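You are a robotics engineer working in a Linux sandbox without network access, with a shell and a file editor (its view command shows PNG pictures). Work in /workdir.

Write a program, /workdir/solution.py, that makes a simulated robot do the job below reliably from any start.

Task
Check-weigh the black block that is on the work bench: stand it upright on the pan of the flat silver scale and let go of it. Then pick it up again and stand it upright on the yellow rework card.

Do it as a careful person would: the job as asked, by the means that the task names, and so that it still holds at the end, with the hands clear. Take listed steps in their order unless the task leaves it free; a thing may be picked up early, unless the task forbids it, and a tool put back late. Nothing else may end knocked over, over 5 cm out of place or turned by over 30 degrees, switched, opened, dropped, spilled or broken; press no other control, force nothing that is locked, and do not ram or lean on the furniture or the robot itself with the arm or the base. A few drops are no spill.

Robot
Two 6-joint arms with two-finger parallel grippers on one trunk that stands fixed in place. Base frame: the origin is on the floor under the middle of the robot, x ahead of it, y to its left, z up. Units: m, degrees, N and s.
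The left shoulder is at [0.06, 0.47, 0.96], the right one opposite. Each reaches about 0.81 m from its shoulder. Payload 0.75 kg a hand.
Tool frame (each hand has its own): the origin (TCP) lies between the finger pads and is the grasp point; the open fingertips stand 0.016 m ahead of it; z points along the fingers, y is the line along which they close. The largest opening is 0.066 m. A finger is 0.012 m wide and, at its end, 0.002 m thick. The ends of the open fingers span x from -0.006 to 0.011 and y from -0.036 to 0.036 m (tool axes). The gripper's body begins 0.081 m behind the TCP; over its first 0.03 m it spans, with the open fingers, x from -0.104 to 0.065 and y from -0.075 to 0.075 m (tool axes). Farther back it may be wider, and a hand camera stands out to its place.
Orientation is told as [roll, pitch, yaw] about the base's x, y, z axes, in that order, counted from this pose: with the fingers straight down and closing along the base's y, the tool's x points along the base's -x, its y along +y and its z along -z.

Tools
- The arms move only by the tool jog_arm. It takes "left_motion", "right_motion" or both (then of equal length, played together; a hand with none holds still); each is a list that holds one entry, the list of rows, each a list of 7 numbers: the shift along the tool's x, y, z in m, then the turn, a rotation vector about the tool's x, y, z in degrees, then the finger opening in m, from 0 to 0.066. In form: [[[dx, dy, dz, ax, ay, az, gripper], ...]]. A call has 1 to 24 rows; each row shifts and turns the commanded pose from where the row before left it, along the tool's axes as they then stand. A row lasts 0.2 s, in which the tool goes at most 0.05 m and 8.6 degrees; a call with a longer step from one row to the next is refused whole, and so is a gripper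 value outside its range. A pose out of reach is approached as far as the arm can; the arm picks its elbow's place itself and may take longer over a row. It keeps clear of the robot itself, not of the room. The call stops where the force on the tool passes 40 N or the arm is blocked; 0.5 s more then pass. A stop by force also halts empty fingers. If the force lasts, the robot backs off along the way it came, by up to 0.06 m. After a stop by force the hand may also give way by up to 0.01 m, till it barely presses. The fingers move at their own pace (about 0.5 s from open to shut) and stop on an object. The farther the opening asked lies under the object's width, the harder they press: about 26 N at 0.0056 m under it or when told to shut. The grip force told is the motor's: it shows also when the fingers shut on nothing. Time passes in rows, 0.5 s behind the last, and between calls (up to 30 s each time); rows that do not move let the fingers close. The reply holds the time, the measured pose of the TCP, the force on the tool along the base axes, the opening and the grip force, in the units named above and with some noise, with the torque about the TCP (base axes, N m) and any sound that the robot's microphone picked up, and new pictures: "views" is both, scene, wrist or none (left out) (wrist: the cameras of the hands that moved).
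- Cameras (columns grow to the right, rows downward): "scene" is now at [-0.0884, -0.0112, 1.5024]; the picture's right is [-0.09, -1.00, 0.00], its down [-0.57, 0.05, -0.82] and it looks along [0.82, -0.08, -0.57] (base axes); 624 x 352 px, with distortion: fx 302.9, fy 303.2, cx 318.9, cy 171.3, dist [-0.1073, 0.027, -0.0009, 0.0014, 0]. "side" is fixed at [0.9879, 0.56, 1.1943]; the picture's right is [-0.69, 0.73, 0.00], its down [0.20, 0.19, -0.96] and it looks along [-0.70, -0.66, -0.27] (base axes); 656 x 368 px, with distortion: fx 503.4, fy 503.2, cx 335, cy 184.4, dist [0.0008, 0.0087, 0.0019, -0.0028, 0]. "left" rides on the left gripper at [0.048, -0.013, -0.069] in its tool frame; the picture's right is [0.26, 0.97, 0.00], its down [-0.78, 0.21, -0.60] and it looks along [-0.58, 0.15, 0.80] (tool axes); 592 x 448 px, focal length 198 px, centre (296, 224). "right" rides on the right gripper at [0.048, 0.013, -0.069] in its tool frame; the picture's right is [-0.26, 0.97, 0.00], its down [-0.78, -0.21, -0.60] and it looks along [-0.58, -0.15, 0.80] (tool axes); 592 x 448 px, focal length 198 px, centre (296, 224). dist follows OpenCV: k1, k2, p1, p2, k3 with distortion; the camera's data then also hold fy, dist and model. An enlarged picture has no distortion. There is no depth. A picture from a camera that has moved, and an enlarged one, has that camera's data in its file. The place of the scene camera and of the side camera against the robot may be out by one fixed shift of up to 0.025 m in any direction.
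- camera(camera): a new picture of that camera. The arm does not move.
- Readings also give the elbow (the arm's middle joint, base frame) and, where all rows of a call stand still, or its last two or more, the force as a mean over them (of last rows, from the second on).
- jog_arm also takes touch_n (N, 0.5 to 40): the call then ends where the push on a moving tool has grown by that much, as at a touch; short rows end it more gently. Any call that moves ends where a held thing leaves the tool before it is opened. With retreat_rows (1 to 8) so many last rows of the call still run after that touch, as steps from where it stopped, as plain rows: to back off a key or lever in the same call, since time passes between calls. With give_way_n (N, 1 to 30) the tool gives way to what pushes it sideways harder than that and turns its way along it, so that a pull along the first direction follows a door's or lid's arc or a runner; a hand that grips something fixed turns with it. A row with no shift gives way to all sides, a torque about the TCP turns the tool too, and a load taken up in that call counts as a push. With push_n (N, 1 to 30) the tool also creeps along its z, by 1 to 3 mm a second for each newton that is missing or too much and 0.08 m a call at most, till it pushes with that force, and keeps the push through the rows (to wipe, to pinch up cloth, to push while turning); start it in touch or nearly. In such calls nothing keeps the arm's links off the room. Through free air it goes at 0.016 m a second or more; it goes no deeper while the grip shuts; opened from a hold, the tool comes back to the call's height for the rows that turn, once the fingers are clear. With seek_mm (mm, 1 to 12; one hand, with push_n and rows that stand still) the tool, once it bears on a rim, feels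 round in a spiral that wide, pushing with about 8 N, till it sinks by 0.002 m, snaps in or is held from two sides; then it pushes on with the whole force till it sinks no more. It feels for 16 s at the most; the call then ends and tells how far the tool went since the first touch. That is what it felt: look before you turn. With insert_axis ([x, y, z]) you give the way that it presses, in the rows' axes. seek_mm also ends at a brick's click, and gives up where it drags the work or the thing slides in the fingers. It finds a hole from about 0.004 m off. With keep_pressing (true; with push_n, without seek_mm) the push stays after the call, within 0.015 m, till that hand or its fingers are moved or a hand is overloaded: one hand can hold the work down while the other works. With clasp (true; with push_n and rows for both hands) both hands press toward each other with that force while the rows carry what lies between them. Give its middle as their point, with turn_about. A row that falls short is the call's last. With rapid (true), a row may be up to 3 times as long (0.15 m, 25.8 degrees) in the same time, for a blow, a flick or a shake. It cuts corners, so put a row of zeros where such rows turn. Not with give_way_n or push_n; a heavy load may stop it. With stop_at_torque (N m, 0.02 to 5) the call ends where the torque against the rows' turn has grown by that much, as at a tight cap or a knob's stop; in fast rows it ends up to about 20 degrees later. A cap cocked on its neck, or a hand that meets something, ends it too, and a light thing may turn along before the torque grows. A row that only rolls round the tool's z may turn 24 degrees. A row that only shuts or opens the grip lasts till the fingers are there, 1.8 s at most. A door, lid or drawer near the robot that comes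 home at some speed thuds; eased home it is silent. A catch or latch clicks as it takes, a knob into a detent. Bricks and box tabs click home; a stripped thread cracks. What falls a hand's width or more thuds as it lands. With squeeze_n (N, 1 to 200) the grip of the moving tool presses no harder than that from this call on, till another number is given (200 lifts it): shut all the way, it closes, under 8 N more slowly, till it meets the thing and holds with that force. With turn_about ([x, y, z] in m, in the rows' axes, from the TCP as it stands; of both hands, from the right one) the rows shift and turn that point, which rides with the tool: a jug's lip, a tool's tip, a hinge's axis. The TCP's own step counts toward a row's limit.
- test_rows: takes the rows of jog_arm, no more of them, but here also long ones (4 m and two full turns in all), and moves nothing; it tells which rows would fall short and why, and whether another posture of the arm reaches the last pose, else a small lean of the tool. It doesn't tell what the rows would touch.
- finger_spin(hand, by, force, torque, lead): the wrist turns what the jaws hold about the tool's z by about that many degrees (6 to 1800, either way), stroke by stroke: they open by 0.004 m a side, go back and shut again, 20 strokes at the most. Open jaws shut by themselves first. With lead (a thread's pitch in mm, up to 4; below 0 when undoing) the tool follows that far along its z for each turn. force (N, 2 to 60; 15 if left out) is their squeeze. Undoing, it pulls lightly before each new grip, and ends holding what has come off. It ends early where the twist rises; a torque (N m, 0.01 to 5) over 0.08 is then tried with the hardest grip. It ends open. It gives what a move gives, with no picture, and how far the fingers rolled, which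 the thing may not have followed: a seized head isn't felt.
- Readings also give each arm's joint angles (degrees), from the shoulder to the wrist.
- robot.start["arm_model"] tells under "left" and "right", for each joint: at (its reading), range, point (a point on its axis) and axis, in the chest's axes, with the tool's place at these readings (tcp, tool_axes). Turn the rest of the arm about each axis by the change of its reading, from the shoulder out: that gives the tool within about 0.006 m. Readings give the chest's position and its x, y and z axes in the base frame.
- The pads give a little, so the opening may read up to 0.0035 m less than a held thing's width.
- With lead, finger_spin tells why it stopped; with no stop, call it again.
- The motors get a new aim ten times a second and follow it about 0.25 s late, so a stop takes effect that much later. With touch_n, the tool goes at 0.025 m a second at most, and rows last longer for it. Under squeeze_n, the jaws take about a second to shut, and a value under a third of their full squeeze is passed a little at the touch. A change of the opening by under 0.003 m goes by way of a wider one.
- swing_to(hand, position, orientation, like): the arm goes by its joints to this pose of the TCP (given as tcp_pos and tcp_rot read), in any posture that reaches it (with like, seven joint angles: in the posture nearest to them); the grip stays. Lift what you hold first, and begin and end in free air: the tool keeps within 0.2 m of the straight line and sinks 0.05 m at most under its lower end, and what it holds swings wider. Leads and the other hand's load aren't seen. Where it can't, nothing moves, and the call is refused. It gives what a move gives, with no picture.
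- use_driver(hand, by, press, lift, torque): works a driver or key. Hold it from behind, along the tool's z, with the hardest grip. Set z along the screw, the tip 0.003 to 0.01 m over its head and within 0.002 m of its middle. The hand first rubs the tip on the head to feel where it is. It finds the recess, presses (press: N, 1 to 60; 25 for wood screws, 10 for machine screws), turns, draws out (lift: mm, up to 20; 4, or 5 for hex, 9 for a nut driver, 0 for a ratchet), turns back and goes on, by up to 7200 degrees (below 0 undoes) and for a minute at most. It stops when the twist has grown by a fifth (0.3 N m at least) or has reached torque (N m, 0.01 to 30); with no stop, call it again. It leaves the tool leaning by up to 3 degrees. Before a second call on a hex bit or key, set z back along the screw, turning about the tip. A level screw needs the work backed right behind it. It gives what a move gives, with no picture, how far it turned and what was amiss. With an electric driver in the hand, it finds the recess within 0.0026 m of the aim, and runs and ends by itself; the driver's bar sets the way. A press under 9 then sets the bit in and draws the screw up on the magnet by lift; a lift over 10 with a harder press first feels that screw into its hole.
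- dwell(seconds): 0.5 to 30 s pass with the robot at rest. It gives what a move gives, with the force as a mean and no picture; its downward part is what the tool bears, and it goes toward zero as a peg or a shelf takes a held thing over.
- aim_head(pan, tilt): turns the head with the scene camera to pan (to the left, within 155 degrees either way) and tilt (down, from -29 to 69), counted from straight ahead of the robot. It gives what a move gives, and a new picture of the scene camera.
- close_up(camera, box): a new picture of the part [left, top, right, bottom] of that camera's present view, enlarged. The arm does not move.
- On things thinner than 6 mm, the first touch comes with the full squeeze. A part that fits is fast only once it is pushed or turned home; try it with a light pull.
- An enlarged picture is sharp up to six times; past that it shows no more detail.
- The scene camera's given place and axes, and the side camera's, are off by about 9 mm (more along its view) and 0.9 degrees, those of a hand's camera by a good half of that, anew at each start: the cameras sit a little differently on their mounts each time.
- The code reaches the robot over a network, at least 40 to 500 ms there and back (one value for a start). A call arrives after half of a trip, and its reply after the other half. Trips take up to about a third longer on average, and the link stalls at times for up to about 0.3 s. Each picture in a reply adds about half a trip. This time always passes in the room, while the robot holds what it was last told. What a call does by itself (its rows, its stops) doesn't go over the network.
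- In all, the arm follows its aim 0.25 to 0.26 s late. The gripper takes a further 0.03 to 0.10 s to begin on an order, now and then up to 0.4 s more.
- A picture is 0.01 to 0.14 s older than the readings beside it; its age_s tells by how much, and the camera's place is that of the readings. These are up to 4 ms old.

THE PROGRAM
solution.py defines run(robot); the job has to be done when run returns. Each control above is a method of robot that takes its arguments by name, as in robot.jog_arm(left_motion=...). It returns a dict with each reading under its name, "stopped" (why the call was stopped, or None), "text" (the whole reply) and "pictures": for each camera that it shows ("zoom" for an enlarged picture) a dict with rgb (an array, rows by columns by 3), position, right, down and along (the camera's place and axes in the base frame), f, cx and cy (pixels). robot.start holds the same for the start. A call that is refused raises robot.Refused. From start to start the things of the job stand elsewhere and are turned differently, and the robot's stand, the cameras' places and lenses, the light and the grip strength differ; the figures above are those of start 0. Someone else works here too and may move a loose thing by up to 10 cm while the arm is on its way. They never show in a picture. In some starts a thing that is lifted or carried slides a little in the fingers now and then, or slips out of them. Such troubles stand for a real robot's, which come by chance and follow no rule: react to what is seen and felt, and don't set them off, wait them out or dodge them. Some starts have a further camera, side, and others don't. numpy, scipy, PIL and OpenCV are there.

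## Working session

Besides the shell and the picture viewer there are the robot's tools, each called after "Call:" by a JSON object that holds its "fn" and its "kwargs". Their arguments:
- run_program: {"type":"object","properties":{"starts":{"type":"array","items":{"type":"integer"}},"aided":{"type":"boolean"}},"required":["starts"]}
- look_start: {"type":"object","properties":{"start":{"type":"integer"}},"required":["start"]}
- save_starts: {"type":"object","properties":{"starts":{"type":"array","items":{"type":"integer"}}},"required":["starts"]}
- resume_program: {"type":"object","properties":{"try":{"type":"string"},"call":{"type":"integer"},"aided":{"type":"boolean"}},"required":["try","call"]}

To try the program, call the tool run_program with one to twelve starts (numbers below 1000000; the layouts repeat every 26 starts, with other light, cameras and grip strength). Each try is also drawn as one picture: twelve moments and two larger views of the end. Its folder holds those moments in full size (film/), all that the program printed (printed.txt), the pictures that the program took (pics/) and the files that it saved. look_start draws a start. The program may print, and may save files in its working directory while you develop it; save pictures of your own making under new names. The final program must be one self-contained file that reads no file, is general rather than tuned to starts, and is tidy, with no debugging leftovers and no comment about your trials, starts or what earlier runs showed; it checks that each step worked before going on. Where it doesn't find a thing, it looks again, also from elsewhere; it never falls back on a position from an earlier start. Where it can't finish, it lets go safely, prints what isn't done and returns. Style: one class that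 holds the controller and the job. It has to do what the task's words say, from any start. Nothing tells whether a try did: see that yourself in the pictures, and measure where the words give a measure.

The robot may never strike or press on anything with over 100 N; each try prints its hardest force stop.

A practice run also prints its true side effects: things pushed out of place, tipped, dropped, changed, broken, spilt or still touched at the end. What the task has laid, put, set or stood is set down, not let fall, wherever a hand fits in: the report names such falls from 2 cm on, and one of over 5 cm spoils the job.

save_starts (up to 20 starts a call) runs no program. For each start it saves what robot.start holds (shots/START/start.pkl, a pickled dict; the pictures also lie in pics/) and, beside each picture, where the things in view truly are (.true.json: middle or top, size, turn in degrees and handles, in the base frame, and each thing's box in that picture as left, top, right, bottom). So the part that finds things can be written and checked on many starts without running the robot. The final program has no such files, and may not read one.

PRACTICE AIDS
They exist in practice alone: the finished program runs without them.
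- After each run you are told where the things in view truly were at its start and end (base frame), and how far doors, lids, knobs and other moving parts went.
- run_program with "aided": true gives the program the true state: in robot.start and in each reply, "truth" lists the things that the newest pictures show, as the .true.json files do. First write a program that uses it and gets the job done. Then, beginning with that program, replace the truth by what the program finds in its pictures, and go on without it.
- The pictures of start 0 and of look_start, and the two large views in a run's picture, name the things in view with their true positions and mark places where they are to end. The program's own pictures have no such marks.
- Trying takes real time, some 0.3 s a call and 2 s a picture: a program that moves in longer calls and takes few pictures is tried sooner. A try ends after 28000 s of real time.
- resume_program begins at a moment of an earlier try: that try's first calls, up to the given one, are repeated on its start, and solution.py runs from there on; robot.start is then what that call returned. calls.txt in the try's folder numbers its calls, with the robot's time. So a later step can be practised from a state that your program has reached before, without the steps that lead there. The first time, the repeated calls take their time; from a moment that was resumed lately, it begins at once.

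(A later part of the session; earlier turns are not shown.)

```bash
cd /workdir && python3 dev/an.py 1 runs/006_start0; ls runs/006_start0
```

```text
== runs/006_start0
7 locate scale [0.481, 0.249, 0.868] -0 up 1.00 [0.66, 0.75, -0.01]
9 locate block [0.445, 0.015, 0.85] 143 up 1.00 0.92
11 locate card [0.536, 0.031, 0.85] 98 up 1.00 [0.06, 0.73, 0.01]
11 plan {'name': 'pan', 'cost': 0.022, 'reach': 0.57} ['left', 30, 322.87, -25, None] B [0.452, 0.044, 0.898] 142.0 t0
12 calibrate left 0.65 [ 0.9 -6.2  1.9]
14 by_hand sh 0.92 grip in tool [-10.1  18.4 136.1] jump [ 5.5 24.3  3. ] [ 4.9 -1.2 -2.6] B [0.452, 0.044, 0.898] 142.0 t0
16 by_hand sh 0.91 grip in tool [ 3.8 -2.2 89.6] jump [-4.4 -4.4 -1.6] [-0.6 -0.7 -1.5] B [0.452, 0.044, 0.898] 142.0 t0
18 by_hand sh 0.84 grip in tool [ 1.3 -2.  41. ] jump [-3.5 -2.8  1.1] [ 0.  -0.4  0. ] B [0.452, 0.044, 0.898] 142.0 t0
20 by_hand sh 0.73 grip in tool [-2.4 -2.5 -3.9] jump [-4.4 -1.7 -0.1] [ 0.3  0.1 -0.2] B [0.452, 0.044, 0.898] 142.0 t0
21 gripped left [29.9 -0.  48.6] B [0.455, 0.046, 0.898] 143.0 t0
27 stays scale sh 0.53 [ 0.9  0.8 -2.5]
27 held sh 0.54 corr [-4.9 -6.5  0. ] rawdz -5 B [0.501, 0.274, 0.936] 160.0 t1
30 lower dz 6.7 lag -6.0 0 [3.9, -1.9, 4.3]
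31 lower dz 2.4 lag -5.3 0 [4.4, -1.7, 6.8]
32 lower dz 1.8 lag -0.9 0 [2.3, -1.6, 8.7]
33 lower dz 0.9 lag 3.2 0 [0.2, 0.0, 12.7]
34 lower dz 0.9 lag 8.2 1 [1.7, -1.4, 16.9]
35 lower dz 0.4 lag 12.7 2 [-0.5, -0.6, 20.6]
37 held sh 0.46 corr [0.1 3.  0. ] rawdz -3 B [0.514, 0.278, 0.916] 160.0 t0
38 released {'goal': 'pan'}  B [0.514, 0.278, 0.916] 160.0 t0
45 locate scale [0.482, 0.245, 0.868] -3 up 1.00 [0.6, 0.48, -0.0]
46 locate block [0.504, 0.248, 0.868] 160 up 1.00 0.83
47 locate card [0.536, 0.031, 0.85] 98 up 1.00 [0.12, 1.0, 0.01]
47 plan {'name': 'card', 'cost': 0.641, 'reach': 0.57} ['left', 35, 340.14, -65, None] B [0.514, 0.278, 0.916] 160.0 t0
49 by_hand sh 0.91 grip in tool [ -9.9   4.9 144.7] jump [11.1 13.2 -0.1] [ 4.5 -0.9 -3.4] B [0.514, 0.278, 0.916] 160.0 t0
51 by_hand sh 0.91 grip in tool [-2.8 -3.  83.5] jump [-5.  -5.6  0.9] [-0.1 -0.6 -0.8] B [0.514, 0.278, 0.916] 160.0 t0
53 by_hand sh 0.79 grip in tool [ 0.9 -1.5 43.5] jump [-1.8 -3.   0.7] [ 0.  -0.5 -0.4] B [0.514, 0.278, 0.916] 160.0 t0
55 by_hand sh 0.80 grip in tool [-0.8 -1.9 -2.6] jump [-2.3 -2.6  0.8] [-0.1 -0.9  0. ] B [0.514, 0.278, 0.916] 160.0 t0
56 gripped left [35.7 -0.  48.4] B [0.515, 0.281, 0.916] 160.0 t0
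62 stays card sh 0.98 [-3.8 -0.   4.2]
62 held sh 0.56 corr [11.7  0.9  0. ] rawdz -3 B [0.548, 0.061, 0.931] 117.0 t4
67 stays card sh 0.74 [-4.2 -0.1  4.2]
67 held sh 0.47 corr [ 2.7 -0.1  0. ] rawdz -2 B [0.536, 0.06, 0.922] 117.0 t4
69 lower dz 9.2 lag -35.6 0 [20.8, -15.1, -2.9]
70 lower dz 7.7 lag -32.1 0 [17.3, -13.4, -2.2]
71 lower dz 7.3 lag -27.5 0 [9.6, -6.5, -2.8]
72 lower dz 3.9 lag -25.9 0 [13.5, -10.7, -0.6]
73 lower dz 1.8 lag -23.0 0 [11.9, -8.7, 0.7]
74 lower dz 1.2 lag -18.6 0 [6.4, -4.7, 1.9]
75 lower dz 0.0 lag -14.8 0 [7.7, -5.8, 3.1]
76 lower dz -1.6 lag -11.4 0 [6.8, -3.7, 4.1]
77 lower dz -1.4 lag -6.2 0 [2.1, 0.0, 6.2]
78 lower dz -3.0 lag -2.8 0 [8.7, -6.2, 7.9]
79 lower dz -3.8 lag 1.4 0 [10.7, -6.4, 8.8]
80 lower dz -4.9 lag 5.3 1 [6.6, -4.3, 10.8]
81 lower dz -6.6 lag 8.6 0 [8.0, -4.9, 14.0]
82 lower dz -6.6 lag 13.6 1 [3.6, -0.9, 16.3]
83 lower dz -7.1 lag 18.1 2 [5.8, -1.5, 18.0]
85 held sh 0.48 corr [-2.7  4.4  0. ] rawdz -2 B [0.539, 0.055, 0.898] 119.0 t0
86 released {'goal': 'card'}  B [0.539, 0.055, 0.898] 119.0 t0
93 locate scale [0.481, 0.249, 0.868] -0 up 1.00 [0.66, 0.88, -0.01]
94 locate block [0.532, 0.026, 0.85] 119 up 1.00 0.81
95 locate card [0.536, 0.031, 0.85] 98 up 1.00 [0.08, 0.64, 0.01]
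calls.txt
film
film.png
log.pkl
pics
printed.txt
solution.py
```

View /workdir/runs/006_start0/film.png

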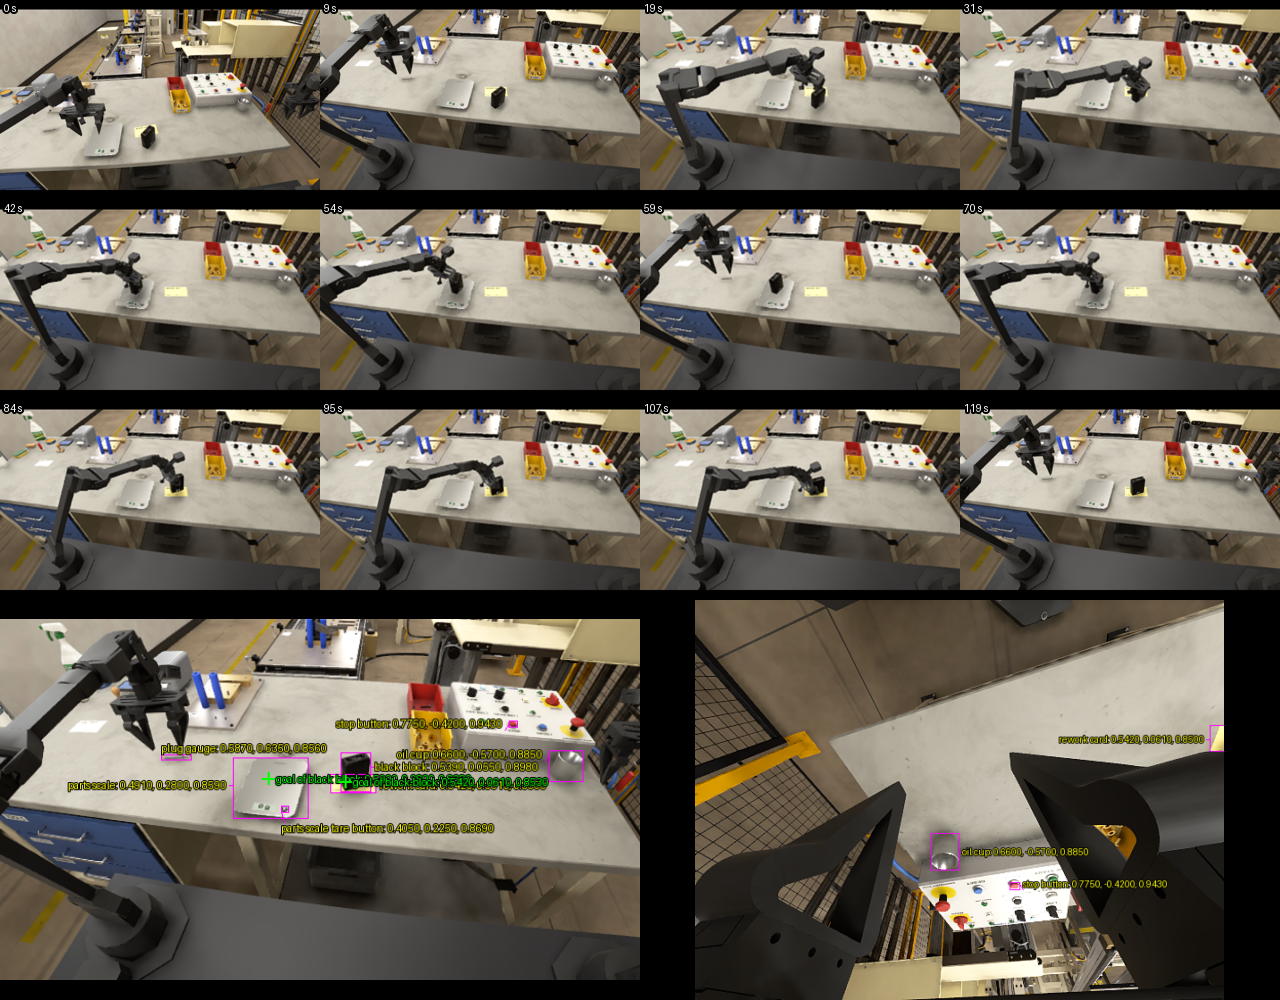

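Call:
{"fn": "run_program", "kwargs": {"starts": [1,2,3,4,5,6,7,8], "aided": true}}

```text
start 1: the program ran to its end; ended at 41 s after 34 calls; force stops 0; side effects: none; picture: runs/007_start1/film.png
truly, at the start (base frame, m): black block middle [0.358, 0.067, 0.898], turned -59.0 degrees; parts scale pan top [0.548, 0.174, 0.868], turned -90.0 degrees; rework card middle [0.604, -0.053, 0.85], turned -137.0 degrees; parts scale tare button middle [0.444, 0.119, 0.869], slid to -0.0 (shut 0.0, open 0.002); parts scale middle [0.53, 0.174, 0.859], turned -90.0 degrees; pivot bush middle [0.678, -0.208, 0.863], turned -50.0 degrees; pivot bush middle [0.677, -0.253, 0.864], turned -76.0 degrees; parts bin middle [0.71, -0.22, 0.885], turned -90.0 degrees; pivot bush middle [0.722, -0.184, 0.864], turned -131.0 degrees; pivot bush middle [0.724, -0.239, 0.864], turned 34.0 degrees
truly, at the end (base frame, m): black block middle [0.358, 0.067, 0.898], turned -59.0 degrees; parts scale pan top [0.548, 0.174, 0.868], turned -90.0 degrees; rework card middle [0.604, -0.053, 0.85], turned -137.0 degrees; plug gauge middle [0.626, 0.529, 0.856], turned -78.0 degrees; oil cup middle [0.61, -0.62, 0.885], turned -90.0 degrees; stop button middle [0.725, -0.47, 0.943], slid to -0.0 (shut 0.0, open 0.004); line start button middle [0.725, -0.375, 0.943], slid to -0.0 (shut 0.0, open 0.004); parts scale middle [0.53, 0.174, 0.859], turned -90.0 degrees; reset button middle [0.725, -0.565, 0.943], slid to -0.0 (shut 0.0, open 0.004); parts scale tare button middle [0.444, 0.119, 0.869], slid to -0.0 (shut 0.0, open 0.002); emergency stop button middle [0.725, -0.662, 0.965], slid to 0.0 (shut 0.0, open 0.007); pivot bush middle [0.677, -0.253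, 0.864], turned -76.0 degrees
truly, parts that move: parts scale tare button slides from 0 (shut) to 2 (open) mm: -0 at the start, -0 to -0 on the way, -0 at the end; stop button slides from 0 (shut) to 4 (open) mm: -0 at the start, -0 to -0 on the way, -0 at the end; line start button slides from 0 (shut) to 4 (open) mm: -0 at the start, -0 to -0 on the way, -0 at the end; reset button slides from 0 (shut) to 4 (open) mm: -0 at the start, -0 to -0 on the way, -0 at the end; emergency stop button slides from 0 (shut) to 7 (open) mm: 0 at the start, 0 to 0 on the way, 0 at the end
Not done: the card isn't in sight

start 2: the program ran to its end; ended at 44 s after 34 calls; force stops 0; side effects: none; picture: runs/007_start2/film.png
truly, at the start (base frame, m): black block middle [0.323, 0.152, 0.898], turned -158.0 degrees; parts scale pan top [0.548, 0.31, 0.868], turned -90.0 degrees; rework card middle [0.483, 0.013, 0.85], turned 162.0 degrees; parts scale tare button middle [0.444, 0.255, 0.869], slid to -0.0 (shut 0.0, open 0.002); parts scale middle [0.53, 0.31, 0.859], turned -90.0 degrees
truly, at the end (base frame, m): black block middle [0.404, 0.202, 0.898], turned -164.0 degrees; parts scale pan top [0.551, 0.312, 0.868], turned -90.0 degrees; rework card middle [0.483, 0.013, 0.85], turned 162.0 degrees; parts scale tare button middle [0.446, 0.258, 0.869], slid to -0.0 (shut 0.0, open 0.002); parts scale middle [0.533, 0.312, 0.859], turned -90.0 degrees; oil cup middle [0.61, -0.62, 0.885], turned -90.0 degrees; stop button middle [0.725, -0.47, 0.943], slid to -0.0 (shut 0.0, open 0.004); line start button middle [0.725, -0.375, 0.943], slid to -0.0 (shut 0.0, open 0.004); reset button middle [0.725, -0.565, 0.943], slid to -0.0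 (shut 0.0, open 0.004); plug gauge middle [0.626, 0.665, 0.856], turned -78.0 degrees; pivot bush middle [0.648, -0.222, 0.863], turned -70.0 degrees; pivot bush middle [0.677, -0.253, 0.864], turned -76.0 degrees; emergency stop button middle [0.725, -0.662, 0.965], slid to 0.0 (shut 0.0, open 0.007)
truly, parts that move: parts scale tare button slides from 0 (shut) to 2 (open) mm: -0 at the start, -0 to -0 on the way, -0 at the end; line start button slides from 0 (shut) to 4 (open) mm: -0 at the start, -0 to -0 on the way, -0 at the end; stop button slides from 0 (shut) to 4 (open) mm: -0 at the start, -0 to -0 on the way, -0 at the end; reset button slides from 0 (shut) to 4 (open) mm: -0 at the start, -0 to -0 on the way, -0 at the end; emergency stop button slides from 0 (shut) to 7 (open) mm: 0 at the start, 0 to 0 on the way, 0 at the end
the left arm was stopped (stopped in row 9 (left hand): the held thing left the tool; the commanded pose is now the measured one)
Not done: the block lies

start 3: the program ran to its end; ended at 34 s after 30 calls; force stops 0; side effects: line block is still touched; picture: runs/007_start3/film.png
truly, at the start (base frame, m): black block middle [0.435, -0.009, 0.898], turned 82.0 degrees; parts scale pan top [0.548, 0.128, 0.868], turned -90.0 degrees; rework card middle [0.498, -0.135, 0.85], turned -22.0 degrees; parts scale tare button middle [0.444, 0.073, 0.869], slid to -0.0 (shut 0.0, open 0.002); parts scale middle [0.53, 0.128, 0.859], turned -90.0 degrees; pivot bush middle [0.648, -0.222, 0.863], turned -70.0 degrees
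truly, at the end (base frame, m): black block middle [0.549, 0.13, 0.936], turned 147.0 degrees; parts scale pan top [0.548, 0.128, 0.868], turned -90.0 degrees; rework card middle [0.498, -0.135, 0.85], turned -22.0 degrees; parts scale middle [0.53, 0.128, 0.859], turned -90.0 degrees; parts scale tare button middle [0.444, 0.073, 0.869], slid to -0.0 (shut 0.0, open 0.002); pivot bush middle [0.678, -0.208, 0.863], turned -50.0 degrees; pivot bush middle [0.648, -0.222, 0.863], turned -70.0 degrees; plug gauge middle [0.626, 0.483, 0.856], turned -78.0 degrees; oil cup middle [0.61, -0.62, 0.885], turned -90.0 degrees; parts bin middle [0.71, -0.22, 0.885], turned -90.0 degrees; stop button middle [0.725, -0.47, 0.943], slid to -0.0 (shut 0.0, open 0.004); line start button middle [0.725, -0.375, 0.943], slid to -0.0 (shut 0.0, open 0.004); pivot bush middle [0.677, -0.253, 0.864], turned -76.0 degrees; pivot bush middle [0.724, -0.239, 0.864], turned 34.0 degrees; reset button middle [0.725, -0.565, 0.943], slid to -0.0 (shut 0.0, open 0.004); emergency stop button middle [0.725, -0.662, 0.965], slid to 0.0 (shut 0.0, open 0.007)
truly, parts that move: parts scale tare button slides from 0 (shut) to 2 (open) mm: -0 at the start, -0 to -0 on the way, -0 at the end; stop button slides from 0 (shut) to 4 (open) mm: -0 at the start, -0 to -0 on the way, -0 at the end; line start button slides from 0 (shut) to 4 (open) mm: -0 at the start, -0 to -0 on the way, -0 at the end; reset button slides from 0 (shut) to 4 (open) mm: -0 at the start, -0 to -0 on the way, -0 at the end; emergency stop button slides from 0 (shut) to 7 (open) mm: 0 at the start, 0 to 0 on the way, 0 at the end
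the pan has been moved
Not done: the pan has been moved

start 4: the program ran to its end; ended at 146 s after 132 calls; force stops 0; side effects: none; picture: runs/007_start4/film.png
truly, at the start (base frame, m): black block middle [0.356, 0.087, 0.898], turned 155.0 degrees; parts scale pan top [0.548, 0.127, 0.868], turned -90.0 degrees; rework card middle [0.5, -0.188, 0.85], turned 27.0 degrees; parts scale tare button middle [0.444, 0.072, 0.869], slid to -0.0 (shut 0.0, open 0.002); parts scale middle [0.53, 0.127, 0.859], turned -90.0 degrees
truly, at the end (base frame, m): black block middle [0.509, -0.186, 0.898], turned 30.0 degrees; parts scale pan top [0.548, 0.127, 0.868], turned -90.0 degrees; rework card middle [0.5, -0.188, 0.85], turned 27.0 degrees; plug gauge middle [0.626, 0.482, 0.856], turned -78.0 degrees; oil cup middle [0.61, -0.62, 0.885], turned -90.0 degrees; stop button middle [0.725, -0.47, 0.943], slid to -0.0 (shut 0.0, open 0.004); line start button middle [0.725, -0.375, 0.943], slid to -0.0 (shut 0.0, open 0.004); reset button middle [0.725, -0.565, 0.943], slid to -0.0 (shut 0.0, open 0.004); pivot bush middle [0.648, -0.222, 0.863], turned -70.0 degrees; parts scale middle [0.53, 0.127, 0.859], turned -90.0 degrees; pivot bush middle [0.677, -0.253, 0.864], turned -76.0 degrees; emergency stop button middle [0.725, -0.662, 0.965], slid to 0.0 (shut 0.0, open 0.007)
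truly, parts that move: parts scale tare button slides from 0 (shut) to 2 (open) mm: -0 at the start, -0 to -0 on the way, -0 at the end; stop button slides from 0 (shut) to 4 (open) mm: -0 at the start, -0 to -0 on the way, -0 at the end; line start button slides from 0 (shut) to 4 (open) mm: -0 at the start, -0 to -0 on the way, -0 at the end; emergency stop button slides from 0 (shut) to 7 (open) mm: 0 at the start, 0 to 0 on the way, 0 at the end; reset button slides from 0 (shut) to 4 (open) mm: -0 at the start, -0 to -0 on the way, -0 at the end; far belt button slides from 0 (shut) to 4 (open) mm: -0 at the start, -0 to -0 on the way, -0 at the end

start 5: the program ran to its end; ended at 143 s after 105 calls; force stops 1, the hardest at 45 N; side effects: line block is still touched; picture: runs/007_start5/film.png
truly, at the start (base frame, m): black block middle [0.31, 0.006, 0.898], turned -157.0 degrees; parts scale pan top [0.537, 0.23, 0.868], turned -90.0 degrees; rework card middle [0.464, -0.069, 0.85], turned -21.0 degrees; parts scale tare button middle [0.433, 0.175, 0.869], slid to -0.0 (shut 0.0, open 0.002); parts scale middle [0.519, 0.23, 0.859], turned -90.0 degrees; pivot bush middle [0.602, -0.192, 0.863], turned -90.0 degrees; pivot bush middle [0.598, -0.222, 0.863], turned -70.0 degrees; pivot bush middle [0.628, -0.208, 0.863], turned -50.0 degrees; pivot bush middle [0.627, -0.253, 0.864], turned -76.0 degrees; parts bin middle [0.66, -0.22, 0.885], turned -90.0 degrees; pivot bush middle [0.672, -0.185, 0.864], turned -131.0 degrees; pivot bush middle [0.674, -0.24, 0.864], turned 34.0 degrees; line start button middle [0.675, -0.375, 0.943], slid to -0.0 (shut 0.0, open 0.004)
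truly, at the end (base frame, m): black block middle [0.551, 0.232, 0.916], turned -28.0 degrees; parts scale pan top [0.537, 0.23, 0.868], turned -90.0 degrees; rework card middle [0.464, -0.069, 0.85], turned -21.0 degrees; parts scale middle [0.519, 0.23, 0.859], turned -90.0 degrees; parts scale tare button middle [0.433, 0.175, 0.869], slid to -0.0 (shut 0.0, open 0.002); oil cup middle [0.56, -0.62, 0.885], turned -90.0 degrees; stop button middle [0.675, -0.47, 0.943], slid to -0.0 (shut 0.0, open 0.004); line start button middle [0.675, -0.375, 0.943], slid to -0.0 (shut 0.0, open 0.004); plug gauge middle [0.615, 0.585, 0.856], turned -78.0 degrees; reset button middle [0.675, -0.565, 0.943], slid to -0.0 (shut 0.0, open 0.004); emergency stop button middle [0.675, -0.662, 0.965], slid to 0.0 (shut 0.0, open 0.007); pivot bush middle [0.627, -0.253, 0.864], turned -76.0 degrees; pivot bush middle [0.628, -0.208, 0.863], turned -50.0 degrees; near belt button middle [0.765, -0.47, 0.943], slid to -0.0 (shut 0.0, open 0.004); far belt button middle [0.765, -0.375, 0.943], slid to -0.0 (shut 0.0, open 0.004); pivot bush middle [0.674, -0.24, 0.864], turned 34.0 degrees
truly, parts that move: parts scale tare button slides from 0 (shut) to 2 (open) mm: -0 at the start, -0 to -0 on the way, -0 at the end; line start button slides from 0 (shut) to 4 (open) mm: -0 at the start, -0 to -0 on the way, -0 at the end; reset button slides from 0 (shut) to 4 (open) mm: -0 at the start, -0 to -0 on the way, -0 at the end; emergency stop button slides from 0 (shut) to 7 (open) mm: 0 at the start, 0 to 0 on the way, 0 at the end; near belt button slides from 0 (shut) to 4 (open) mm: -0 at the start, -0 to -0 on the way, -0 at the end; far belt button slides from 0 (shut) to 4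 (open) mm: -0 at the start, -0 to -0 on the way, -0 at the end; stop button slides from 0 (shut) to 4 (open) mm: -0 at the start, -0 to -0 on the way, -0 at the end
the left arm was stopped (stopped in row 2 (left hand): the force on the tool passed its limit at 45 N (the readings are from after the stop); the commanded pose is now the measured one)
Not done: the left arm was stopped (stopped in row 2 (left hand): the force on the tool passed its limit at 45 N (the readings are from after the stop); the commanded pose is now the measured one)

start 6: the program ran to its end; ended at 170 s after 152 calls; force stops 0; side effects: none; picture: runs/007_start6/film.png
truly, at the start (base frame, m): black block middle [0.327, -0.021, 0.898], turned -120.0 degrees; parts scale pan top [0.548, 0.217, 0.868], turned -90.0 degrees; rework card middle [0.601, -0.057, 0.85], turned 4.0 degrees; parts scale tare button middle [0.444, 0.162, 0.869], slid to -0.0 (shut 0.0, open 0.002); parts scale middle [0.53, 0.217, 0.859], turned -90.0 degrees; pivot bush middle [0.652, -0.142, 0.863], turned -90.0 degrees; pivot bush middle [0.678, -0.158, 0.863], turned -50.0 degrees; pivot bush middle [0.677, -0.203, 0.864], turned -76.0 degrees; parts bin middle [0.71, -0.17, 0.885], turned -90.0 degrees; pivot bush middle [0.722, -0.134, 0.864], turned -131.0 degrees; pivot bush middle [0.724, -0.189, 0.864], turned 34.0 degrees; line start button middle [0.725, -0.325, 0.943], slid to -0.0 (shut 0.0, open 0.004)
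truly, at the end (base frame, m): black block middle [0.604, -0.052, 0.898], turned -159.0 degrees; parts scale pan top [0.548, 0.217, 0.868], turned -90.0 degrees; rework card middle [0.601, -0.057, 0.85], turned 4.0 degrees; oil cup middle [0.61, -0.57, 0.885], turned -90.0 degrees; parts scale middle [0.53, 0.217, 0.859], turned -90.0 degrees; parts scale tare button middle [0.444, 0.162, 0.869], slid to -0.0 (shut 0.0, open 0.002); plug gauge middle [0.626, 0.572, 0.856], turned -78.0 degrees; stop button middle [0.725, -0.42, 0.943], slid to -0.0 (shut 0.0, open 0.004); reset button middle [0.725, -0.515, 0.943], slid to -0.0 (shut 0.0, open 0.004); line start button middle [0.725, -0.325, 0.943], slid to -0.0 (shut 0.0, open 0.004); emergency stop button middle [0.725, -0.612, 0.965], slid to 0.0 (shut 0.0, open 0.007)
truly, parts that move: parts scale tare button slides from 0 (shut) to 2 (open) mm: -0 at the start, -0 to -0 on the way, -0 at the end; line start button slides from 0 (shut) to 4 (open) mm: -0 at the start, -0 to -0 on the way, -0 at the end; stop button slides from 0 (shut) to 4 (open) mm: -0 at the start, -0 to -0 on the way, -0 at the end; emergency stop button slides from 0 (shut) to 7 (open) mm: 0 at the start, 0 to 0 on the way, 0 at the end; reset button slides from 0 (shut) to 4 (open) mm: -0 at the start, -0 to -0 on the way, -0 at the end; far belt button slides from 0 (shut) to 4 (open) mm: -0 at the start, -0 to -0 on the way, -0 at the end

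start 7: the program ran to its end; ended at 85 s after 67 calls; force stops 1, the hardest at 41 N; side effects: line block is still touched; picture: runs/007_start7/film.png
truly, at the start (base frame, m): black block middle [0.436, 0.174, 0.898], turned 89.0 degrees; parts scale pan top [0.595, 0.23, 0.868], turned -90.0 degrees; rework card middle [0.543, -0.068, 0.85], turned -80.0 degrees; parts scale tare button middle [0.491, 0.175, 0.869], slid to -0.0 (shut 0.0, open 0.002); parts scale middle [0.577, 0.23, 0.859], turned -90.0 degrees; pivot bush middle [0.652, -0.192, 0.863], turned -90.0 degrees; pivot bush middle [0.648, -0.222, 0.863], turned -70.0 degrees
truly, at the end (base frame, m): black block middle [0.409, 0.046, 0.898], turned 90.0 degrees; parts scale pan top [0.587, 0.226, 0.868], turned -92.0 degrees; rework card middle [0.543, -0.068, 0.85], turned -80.0 degrees; parts scale tare button middle [0.48, 0.176, 0.869], slid to -0.0 (shut 0.0, open 0.002); parts scale middle [0.569, 0.227, 0.859], turned -92.0 degrees; pivot bush middle [0.652, -0.192, 0.863], turned -90.0 degrees; pivot bush middle [0.648, -0.222, 0.863], turned -70.0 degrees; oil cup middle [0.61, -0.62, 0.885], turned -90.0 degrees; pivot bush middle [0.678, -0.208, 0.863], turned -50.0 degrees; stop button middle [0.725, -0.47, 0.943], slid to -0.0 (shut 0.0, open 0.004); pivot bush middle [0.722, -0.185, 0.864], turned -131.0 degrees; line start button middle [0.725, -0.375, 0.943], slid to -0.0 (shut 0.0, open 0.004); pivot bush middle [0.677, -0.253, 0.864], turned -76.0 degrees; parts bin middle [0.71, -0.22, 0.885], turned -90.0 degrees; reset button middle [0.725, -0.565, 0.943], slid to -0.0 (shut 0.0, open 0.004); pivot bush middle [0.724, -0.24, 0.864], turned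 34.0 degrees
truly, parts that move: parts scale tare button slides from 0 (shut) to 2 (open) mm: -0 at the start, -0 to -0 on the way, -0 at the end; stop button slides from 0 (shut) to 4 (open) mm: -0 at the start, -0 to -0 on the way, -0 at the end; line start button slides from 0 (shut) to 4 (open) mm: -0 at the start, -0 to -0 on the way, -0 at the end; emergency stop button slides from 0 (shut) to 7 (open) mm: 0 at the start, 0 to 0 on the way, 0 at the end; reset button slides from 0 (shut) to 4 (open) mm: -0 at the start, -0 to -0 on the way, -0 at the end
the left arm was stopped (stopped in row 1 (left hand): the force on the tool passed its limit at 41 N (the readings are from after the stop); the commanded pose is now the measured one)
Not done: the left arm was stopped (stopped in row 1 (left hand): the force on the tool passed its limit at 41 N (the readings are from after the stop); the commanded pose is now the measured one)

start 8: the program ran to its end; ended at 104 s after 69 calls; force stops 0; side effects: line block tipped; picture: runs/007_start8/film.png
truly, at the start (base frame, m): black block middle [0.312, -0.071, 0.898], turned 39.0 degrees; parts scale pan top [0.498, 0.082, 0.868], turned -90.0 degrees; rework card middle [0.591, -0.095, 0.85], turned 65.0 degrees; parts scale tare button middle [0.394, 0.027, 0.869], slid to -0.0 (shut 0.0, open 0.002); parts scale middle [0.48, 0.082, 0.859], turned -90.0 degrees; pivot bush middle [0.602, -0.242, 0.863], turned -90.0 degrees; pivot bush middle [0.598, -0.272, 0.863], turned -70.0 degrees; pivot bush middle [0.628, -0.258, 0.863], turned -50.0 degrees; pivot bush middle [0.627, -0.303, 0.864], turned -76.0 degrees; parts bin middle [0.66, -0.27, 0.885], turned -90.0 degrees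; pivot bush middle [0.672, -0.235, 0.864], turned -131.0 degrees; pivot bush middle [0.674, -0.29, 0.864], turned 34.0 degrees; line start button middle [0.675, -0.425, 0.943], slid to -0.0 (shut 0.0, open 0.004); plug gauge middle [0.576, 0.437, 0.856], turned -78.0 degrees
truly, at the end (base frame, m): black block middle [0.415, -0.16, 0.868], turned -39.0 degrees; parts scale pan top [0.498, 0.082, 0.868], turned -90.0 degrees; rework card middle [0.591, -0.095, 0.85], turned 65.0 degrees; plug gauge middle [0.576, 0.437, 0.856], turned -78.0 degrees; line start button middle [0.675, -0.425, 0.943], slid to -0.0 (shut 0.0, open 0.004); stop button middle [0.675, -0.52, 0.943], slid to -0.0 (shut 0.0, open 0.004); oil cup middle [0.56, -0.67, 0.885], turned -90.0 degrees; pivot bush middle [0.598, -0.272, 0.863], turned -70.0 degrees; pivot bush middle [0.627, -0.303, 0.864], turned -76.0 degrees; reset button middle [0.675, -0.615, 0.943], slid to -0.0 (shut 0.0, open 0.004); pivot bush middle [0.602, -0.242, 0.863], turned -90.0 degrees; pivot bush middle [0.628, -0.258, 0.863], turned -50.0 degrees; parts bin middle [0.66, -0.27, 0.885], turned -90.0 degrees; pivot bush middle [0.674, -0.29, 0.864], turned 34.0 degrees; emergency stop button middle [0.675, -0.712, 0.965], slid to 0.0 (shut 0.0, open 0.007); far belt button middle [0.765, -0.425, 0.943], slid to -0.0 (shut 0.0, open 0.004)
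truly, parts that move: parts scale tare button slides from 0 (shut) to 2 (open) mm: -0 at the start, -0 to -0 on the way, -0 at the end; line start button slides from 0 (shut) to 4 (open) mm: -0 at the start, -0 to -0 on the way, -0 at the end; stop button slides from 0 (shut) to 4 (open) mm: -0 at the start, -0 to -0 on the way, -0 at the end; reset button slides from 0 (shut) to 4 (open) mm: -0 at the start, -0 to -0 on the way, -0 at the end; emergency stop button slides from 0 (shut) to 7 (open) mm: 0 at the start, 0 to 0 on the way, 0 at the end; far belt button slides from 0 (shut) to 4 (open) mm: -0 at the start, -0 to -0 on the way, -0 at the end; near belt button slides from 0 (shut) to 4 (open) mm: -0 at the start, -0 to -0 on the way, -0 at the end
the right arm was stopped (stopped in row 8 (right hand): the held thing left the tool; the commanded pose is now the measured one)
Not done: the block lies
```

```bash
cd /workdir && python3 dev/an.py 2 runs/007_start2 | cut -c1-220; python3 dev/an.py 2 runs/007_start8 | cut -c1-220
```

```text
== runs/007_start2
1 jog_arm left 10 [0.3581, 0.4495, 1.114] [-0.4, -0.3, 0.0] 0.066 [-0.2, -1.1, 6.0] []
2 swing_to left  [0.359, 0.4506, 1.1103] [-0.1, 0.2, 0.1] 0.066 [-0.2, 0.6, 7.0] []
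3 jog_arm right 18 [0.2886, 0.0056, 1.0565] [-0.2, 0.1, 0.1] 0.066 [-3.1, -6.3, -0.4] []
4 swing_to right  [0.364, -0.449, 1.1019] [0.0, 1.6, 0.0] 0.066 [13.9, 1.9, 8.5] []
7 locate scale [0.526, 0.306, 0.868] 1 up 1.00 [0.73, 0.8, 0.0]
9 locate block [0.323, 0.155, 0.85] 22 up 1.00 0.92
11 locate card [0.481, 0.018, 0.85] 163 up 1.00 [0.19, 1.0, 0.0]
11 plan {'name': 'pan', 'cost': 0.124, 'reach': 0.57} ['left', 30, 21.58, -20, None] B [0.323, 0.152, 0.898] -158.0 t0
12 calibrate left 0.62 [-5.6  1.1  2.2]
13 jog_arm left 14 [0.2559, 0.1303, 1.0322] [0.6, -29.8, 21.4] 0.066 [0.7, -0.7, 5.5] []
14 by_hand sh 0.93 grip in tool [ -2.  -10.6 146. ] jump [ 2.3 -8.  -5.5] [ 0.   1.  -1.5] B [0.323, 0.152, 0.898] -158.0 t0
15 jog_arm left 7 [0.2865, 0.1326, 0.9854] [-0.3, -28.8, 20.6] 0.066 [-1.0, -2.7, 5.8] []
16 by_hand sh 0.91 grip in tool [-0.5  2.  87.6] jump [-2.3  1.1  2.5] [ 0.2 -0.1 -0. ] B [0.323, 0.152, 0.898] -158.0 t0
17 jog_arm left 5 [0.3055, 0.1421, 0.9474] [0.4, -29.2, 19.3] 0.066 [-0.7, -2.5, 6.6] []
18 by_hand sh 0.81 grip in tool [ 0.9 -0.1 42.9] jump [-1.2  0.6  0.6] [ 0.2 -0.1  0. ] B [0.323, 0.152, 0.898] -158.0 t0
19 jog_arm left 5 [0.3255, 0.1498, 0.9104] [0.5, -29.1, 20.1] 0.066 [-0.5, -2.3, 6.1] []
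20 by_hand sh 0.74 grip in tool [ 2.2 -0.2 -2.2] jump [-1.9  0.9  1.7] [ 0.5  0.2 -0. ] B [0.323, 0.152, 0.898] -158.0 t0
21 jog_arm left 2 [0.3257, 0.1498, 0.9096] [0.4, -29.4, 20.0] 0.0357 [-0.1, -6.3, 11.2] []
21 gripped left [33.2  0.  50.5] B [0.323, 0.153, 0.898] -158.0 t0
22 jog_arm left 6 [0.3244, 0.151, 0.936] [3.3, -28.9, 18.7] 0.0357 [1.1, -1.9, -12.7] []
23 jog_arm left 3 [0.3258, 0.1496, 0.9576] [0.8, -29.2, 19.7] 0.0357 [0.2, -2.6, -12.0] []
24 STOP stopped in row 9 (left hand): the held thing left the tool; the commanded pose is now the measured one
24 jog_arm left 14 [0.4265, 0.2153, 0.9691] [0.7, -29.0, -0.1] 0.0 [-0.4, 1.3, -1.9] []
24 trouble {'text': 'the left arm was stopped (stopped in row 9 (left hand): the held thing left the tool; the commanded pose is now the measured one)'}  B [0.404, 0.202, 0.898] -164.0 t0
25 jog_arm left 2 [0.4249, 0.2148, 0.969] [0.9, -28.8, 0.1] 0.066 [3.1, -3.4, 1.5] []
26 jog_arm left 3 [0.4163, 0.2152, 0.9746] [1.8, -27.9, -0.3] 0.066 [1.7, 1.0, -8.7] []
27 jog_arm left 4 [0.4032, 0.2141, 1.0091] [1.3, -28.8, -0.2] 0.066 [2.1, -0.1, -8.3] []
28 jog_arm left 4 [0.3885, 0.2133, 1.0354] [0.8, -29.1, 0.2] 0.066 [1.8, -0.2, -8.5] []
29 jog_arm left 4 [0.3724, 0.2116, 1.0658] [0.7, -29.0, 0.2] 0.066 [1.9, -2.0, -8.3] []
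30 jog_arm left 10 [0.3557, 0.4495, 1.1115] [-0.4, -0.4, -0.1] 0.066 [-9.5, -0.6, -9.0] []
31 swing_to left  [0.3589, 0.4501, 1.1066] [-0.1, 0.6, 0.0] 0.066 [-10.1, 1.4, -8.6] []
32 locate scale [0.527, 0.312, 0.868] -0 up 1.00 [0.71, 0.78, -0.02]
33 locate block [0.372, 0.195, 0.881] 111 up -0.00 1.0
34 locate card [0.481, 0.018, 0.85] 163 up 1.00 [0.19, 1.0, 0.0]
== runs/007_start8
1 jog_arm left 14 [0.3617, 0.4505, 1.1011] [-0.6, 1.4, 0.2] 0.066 [-0.4, -1.0, -8.8] []
2 swing_to left  [0.3608, 0.4509, 1.1023] [0.0, 1.5, 0.2] 0.066 [-5.0, 0.9, -9.1] []
3 jog_arm right 12 [0.3634, -0.4509, 1.1018] [0.5, 1.1, -0.1] 0.066 [6.4, 1.9, -4.2] []
4 swing_to right  [0.3615, -0.4505, 1.1024] [-0.1, 1.4, -0.1] 0.066 [-1.2, -2.1, -6.7] []
7 locate scale [0.511, 0.077, 0.868] -0 up 1.00 [1.01, 0.97, -0.0]
9 locate block [0.34, -0.078, 0.85] 39 up 1.00 0.92
11 locate card [0.624, -0.103, 0.85] 65 up 1.00 [0.09, 0.99, -0.0]
12 plan {'name': 'pan', 'cost': 2.418, 'reach': 0.57} ['right', 25, 38.8, -55, [0.38, -0.24, 0.85]] B [0.312, -0.071, 0.898] 39.0 t0
13 calibrate right 0.64 [ 2.6 -1.  -2.8]
14 jog_arm right 14 [0.2942, -0.1156, 1.0399] [-0.2, -24.6, 38.8] 0.066 [-0.3, 0.3, 5.8] []
15 by_hand sh 0.92 grip in tool [  8.4  34.9 135.9] jump [-10.6  35.5  -0.4] [ 1.9 -0.5 -1.1] B [0.312, -0.071, 0.898] 39.0 t0
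16 jog_arm right 7 [0.281, -0.0849, 0.9914] [2.2, -25.3, 37.0] 0.066 [0.6, -0.7, 6.4] []
17 by_hand sh 0.89 grip in tool [ 1.7 -1.6 87.3] jump [-4.5 -1.4 -0.8] [0.3 0.3 0.1] B [0.312, -0.071, 0.898] 39.0 t0
18 jog_arm right 5 [0.2939, -0.075, 0.9534] [2.4, -25.3, 36.9] 0.066 [-0.4, 1.2, 6.0] []
19 by_hand sh 0.83 grip in tool [ 1.4 -1.9 44.7] jump [-1.3 -1.7  0.7] [-0.1 -0.3  0. ] B [0.312, -0.071, 0.898] 39.0 t0
20 jog_arm right 5 [0.3074, -0.0651, 0.9107] [2.4, -25.0, 36.9] 0.066 [-2.8, -4.2, 4.4] []
21 by_hand sh 0.64 grip in tool [-1.1 -1.3 -3.5] jump [-2.  -1.3  1.9] [0.1 0.4 0.3] B [0.312, -0.071, 0.898] 39.0 t0
22 jog_arm right 2 [0.3079, -0.0651, 0.9105] [2.4, -25.1, 36.9] 0.0355 [-0.6, -0.5, 7.9] []
22 gripped right [25.4 -0.  52.4] B [0.312, -0.071, 0.898] 39.0 t0
23 jog_arm right 6 [0.3066, -0.0678, 0.9306] [1.0, -22.3, 37.4] 0.0355 [0.4, 2.0, -13.6] []
24 jog_arm right 4 [0.3084, -0.0646, 0.9593] [2.3, -24.9, 36.9] 0.0355 [3.2, 4.9, -11.3] []
25 jog_arm right 16 [0.3428, -0.2289, 0.9702] [0.9, -25.4, -54.6] 0.0355 [-3.4, -5.5, -6.3] []
26 jog_arm right 5 [0.3441, -0.2273, 0.9373] [3.0, -24.4, -57.1] 0.0355 [-0.4, 1.1, 3.3] []
28 held sh 0.58 corr [ 1.8 -4.2  0. ] rawdz 0 B [0.348, -0.231, 0.929] -55.0 t3
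29 jog_arm right 2 [0.3441, -0.227, 0.9252] [2.4, -25.3, -56.2] 0.0355 [-2.2, -3.8, 0.9] []
30 jog_arm right 3 [0.344, -0.2261, 0.9153] [2.5, -25.4, -56.4] 0.0355 [0.4, 0.8, 3.0] []
30 lower dz 4.8 lag -1.6 0 [0.4, 0.8, 3.0]
31 jog_arm right 2 [0.344, -0.225, 0.91] [2.5, -25.4, -56.4] 0.0355 [1.1, -0.1, 3.9] []
31 lower dz -0.5 lag -1.9 0 [1.1, -0.1, 3.9]
32 jog_arm right 2 [0.3445, -0.2244, 0.9075] [2.6, -25.6, -56.1] 0.0355 [2.0, 4.8, 10.3] []
32 lower dz -3.0 lag 0.6 0 [2.0, 4.8, 10.3]
33 jog_arm right 2 [0.3454, -0.2245, 0.9065] [2.9, -25.7, -55.9] 0.0355 [-1.1, -0.6, 12.6] []
33 lower dz -4.0 lag 4.6 1 [-1.1, -0.6, 12.6]
34 jog_arm right 2 [0.3472, -0.2254, 0.9047] [3.1, -26.0, -55.7] 0.0355 [0.2, 1.6, 19.9] []
34 lower dz -5.8 lag 7.8 0 [0.2, 1.6, 19.9]
35 jog_arm right 2 [0.3477, -0.2251, 0.9044] [3.4, -26.2, -55.6] 0.0355 [-1.9, 1.6, 28.9] []
35 lower dz -6.1 lag 12.5 1 [-1.9, 1.6, 28.9]
36 jog_arm right 2 [0.3488, -0.2243, 0.9042] [4.1, -26.4, -55.8] 0.0358 [-3.3, 2.9, 35.4] []
36 lower dz -6.3 lag 17.3 2 [-3.3, 2.9, 35.4]
37 jog_arm right 3 [0.3487, -0.2243, 0.9043] [4.1, -26.4, -55.8] 0.0355 [-5.6, -3.8, 20.7] []
38 held sh 0.53 corr [-0.4  1.6  0. ] rawdz -0 B [0.354, -0.228, 0.898] -53.0 t0
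39 jog_arm right 2 [0.3449, -0.2234, 0.8951] [3.0, -25.6, -56.2] 0.0655 [0.3, 1.7, 6.3] []
39 released {'goal': 'spot'}  B [0.354, -0.228, 0.898] -53.0 t0
40 jog_arm right 3 [0.3381, -0.2222, 0.8997] [1.3, -26.1, -55.8] 0.0655 [-1.7, -3.1, -6.6] []
41 jog_arm right 5 [0.3322, -0.2067, 0.9301] [2.1, -26.0, -55.6] 0.0655 [1.8, 0.4, -10.0] []
42 jog_arm right 4 [0.3244, -0.1973, 0.9634] [3.0, -25.7, -56.2] 0.0655 [1.6, 0.8, -8.5] []
43 jog_arm right 4 [0.3161, -0.1858, 0.9933] [3.1, -25.8, -56.4] 0.0655 [1.7, 2.0, -8.8] []
44 jog_arm right 13 [0.3578, -0.45, 1.1058] [-0.3, 0.4, -0.2] 0.0655 [-11.8, -0.4, -10.1] []
45 swing_to right  [0.3583, -0.4501, 1.1062] [-0.3, 0.4, -0.2] 0.0655 [-11.6, -1.2, -9.3] []
46 locate scale [0.511, 0.077, 0.868] -0 up 1.00 [1.04, 0.98, -0.0]
47 locate block [0.381, -0.236, 0.85] 127 up 1.00 0.82
48 locate card [0.624, -0.103, 0.85] 65 up 1.00 [0.08, 1.0, -0.0]
48 plan {'name': 'pan', 'cost': 1.445, 'reach': 0.57} ['right', 50, 307.19, 50, None] B [0.354, -0.228, 0.898] -53.0 t0
49 jog_arm right 15 [0.2813, -0.1363, 1.0033] [-0.3, -49.7, -52.6] 0.0655 [0.2, 0.4, 6.0] []
50 by_hand sh 0.92 grip in tool [  7.8   5.7 152.5] jump [  4.5   6.  -15.7] [ 2.1  0.7 -0.3] B [0.354, -0.228, 0.898] -53.0 t0
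51 jog_arm right 7 [0.3077, -0.1653, 0.949] [0.8, -50.2, -53.7] 0.0655 [1.8, 11.9, 0.8] []
52 by_hand sh 0.91 grip in tool [-9.1 -1.7 87.8] jump [ 0.6 -3.4  1.3] [-0.1  0.5  0.4] B [0.354, -0.228, 0.898] -53.0 t0
53 jog_arm right 5 [0.3301, -0.1991, 0.9254] [2.2, -49.0, -54.3] 0.0655 [6.2, 15.5, -4.4] []
54 by_hand sh 0.91 grip in tool [-3.6 -1.2 39.4] jump [-1.1 -1.6  2.5] [-0.2  0.3 -0. ] B [0.354, -0.228, 0.898] -53.0 t0
55 jog_arm right 5 [0.348, -0.2262, 0.9015] [2.9, -48.5, -55.0] 0.0655 [6.2, 14.6, -5.4] []
56 by_hand sh 0.74 grip in tool [-2.8 -0.2 -2.4] jump [ 0.3 -2.2  3. ] [-0.3 -0.1  0. ] B [0.354, -0.228, 0.898] -53.0 t0
57 jog_arm right 2 [0.3485, -0.2264, 0.9013] [3.0, -48.3, -55.1] 0.0355 [4.1, 8.8, -1.1] []
57 gripped right [44.7 -0.  37.1] B [0.354, -0.228, 0.898] -53.0 t0
58 jog_arm right 6 [0.3478, -0.2278, 0.9433] [1.8, -48.5, -54.1] 0.0355 [1.2, 1.2, -13.3] []
59 STOP stopped in row 8 (right hand): the held thing left the tool; the commanded pose is now the measured one
59 jog_arm right 20 [0.3942, -0.1319, 0.9548] [2.6, -47.9, -23.1] 0.0 [5.6, 10.4, -1.4] []
59 trouble {'text': 'the right arm was stopped (stopped in row 8 (right hand): the held thing left the tool; the commanded pose is now the measured one)'}  B [0.415, -0.16, 0.868] -39.0 t90
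60 jog_arm right 2 [0.3936, -0.1337, 0.9541] [2.2, -47.9, -23.1] 0.066 [4.5, 5.1, -1.8] []
61 jog_arm right 3 [0.3805, -0.1302, 0.9581] [0.1, -47.9, -21.7] 0.066 [1.8, 1.1, -8.8] []
62 jog_arm right 4 [0.3612, -0.1217, 0.9842] [2.5, -47.9, -23.2] 0.066 [3.3, 2.7, -8.2] []
63 jog_arm right 4 [0.3418, -0.1142, 1.0044] [2.4, -48.0, -23.1] 0.066 [2.3, 1.0, -8.3] []
64 jog_arm right 4 [0.3178, -0.1041, 1.0289] [1.9, -48.5, -23.3] 0.066 [1.9, 2.1, -8.9] []
65 jog_arm right 14 [0.3527, -0.4538, 1.1124] [0.9, -0.4, -0.4] 0.066 [-11.0, 0.3, -9.6] []
66 swing_to right  [0.3578, -0.4512, 1.1065] [0.4, 0.7, 0.1] 0.066 [-11.5, -1.7, -9.3] []
67 locate scale [0.511, 0.077, 0.868] -0 up 1.00 [1.04, 0.98, -0.0]
68 locate block [0.417, -0.206, 0.865] 141 up -0.00 0.82
69 locate card [0.624, -0.103, 0.85] 65 up 1.00 [0.09, 1.0, -0.0]
```

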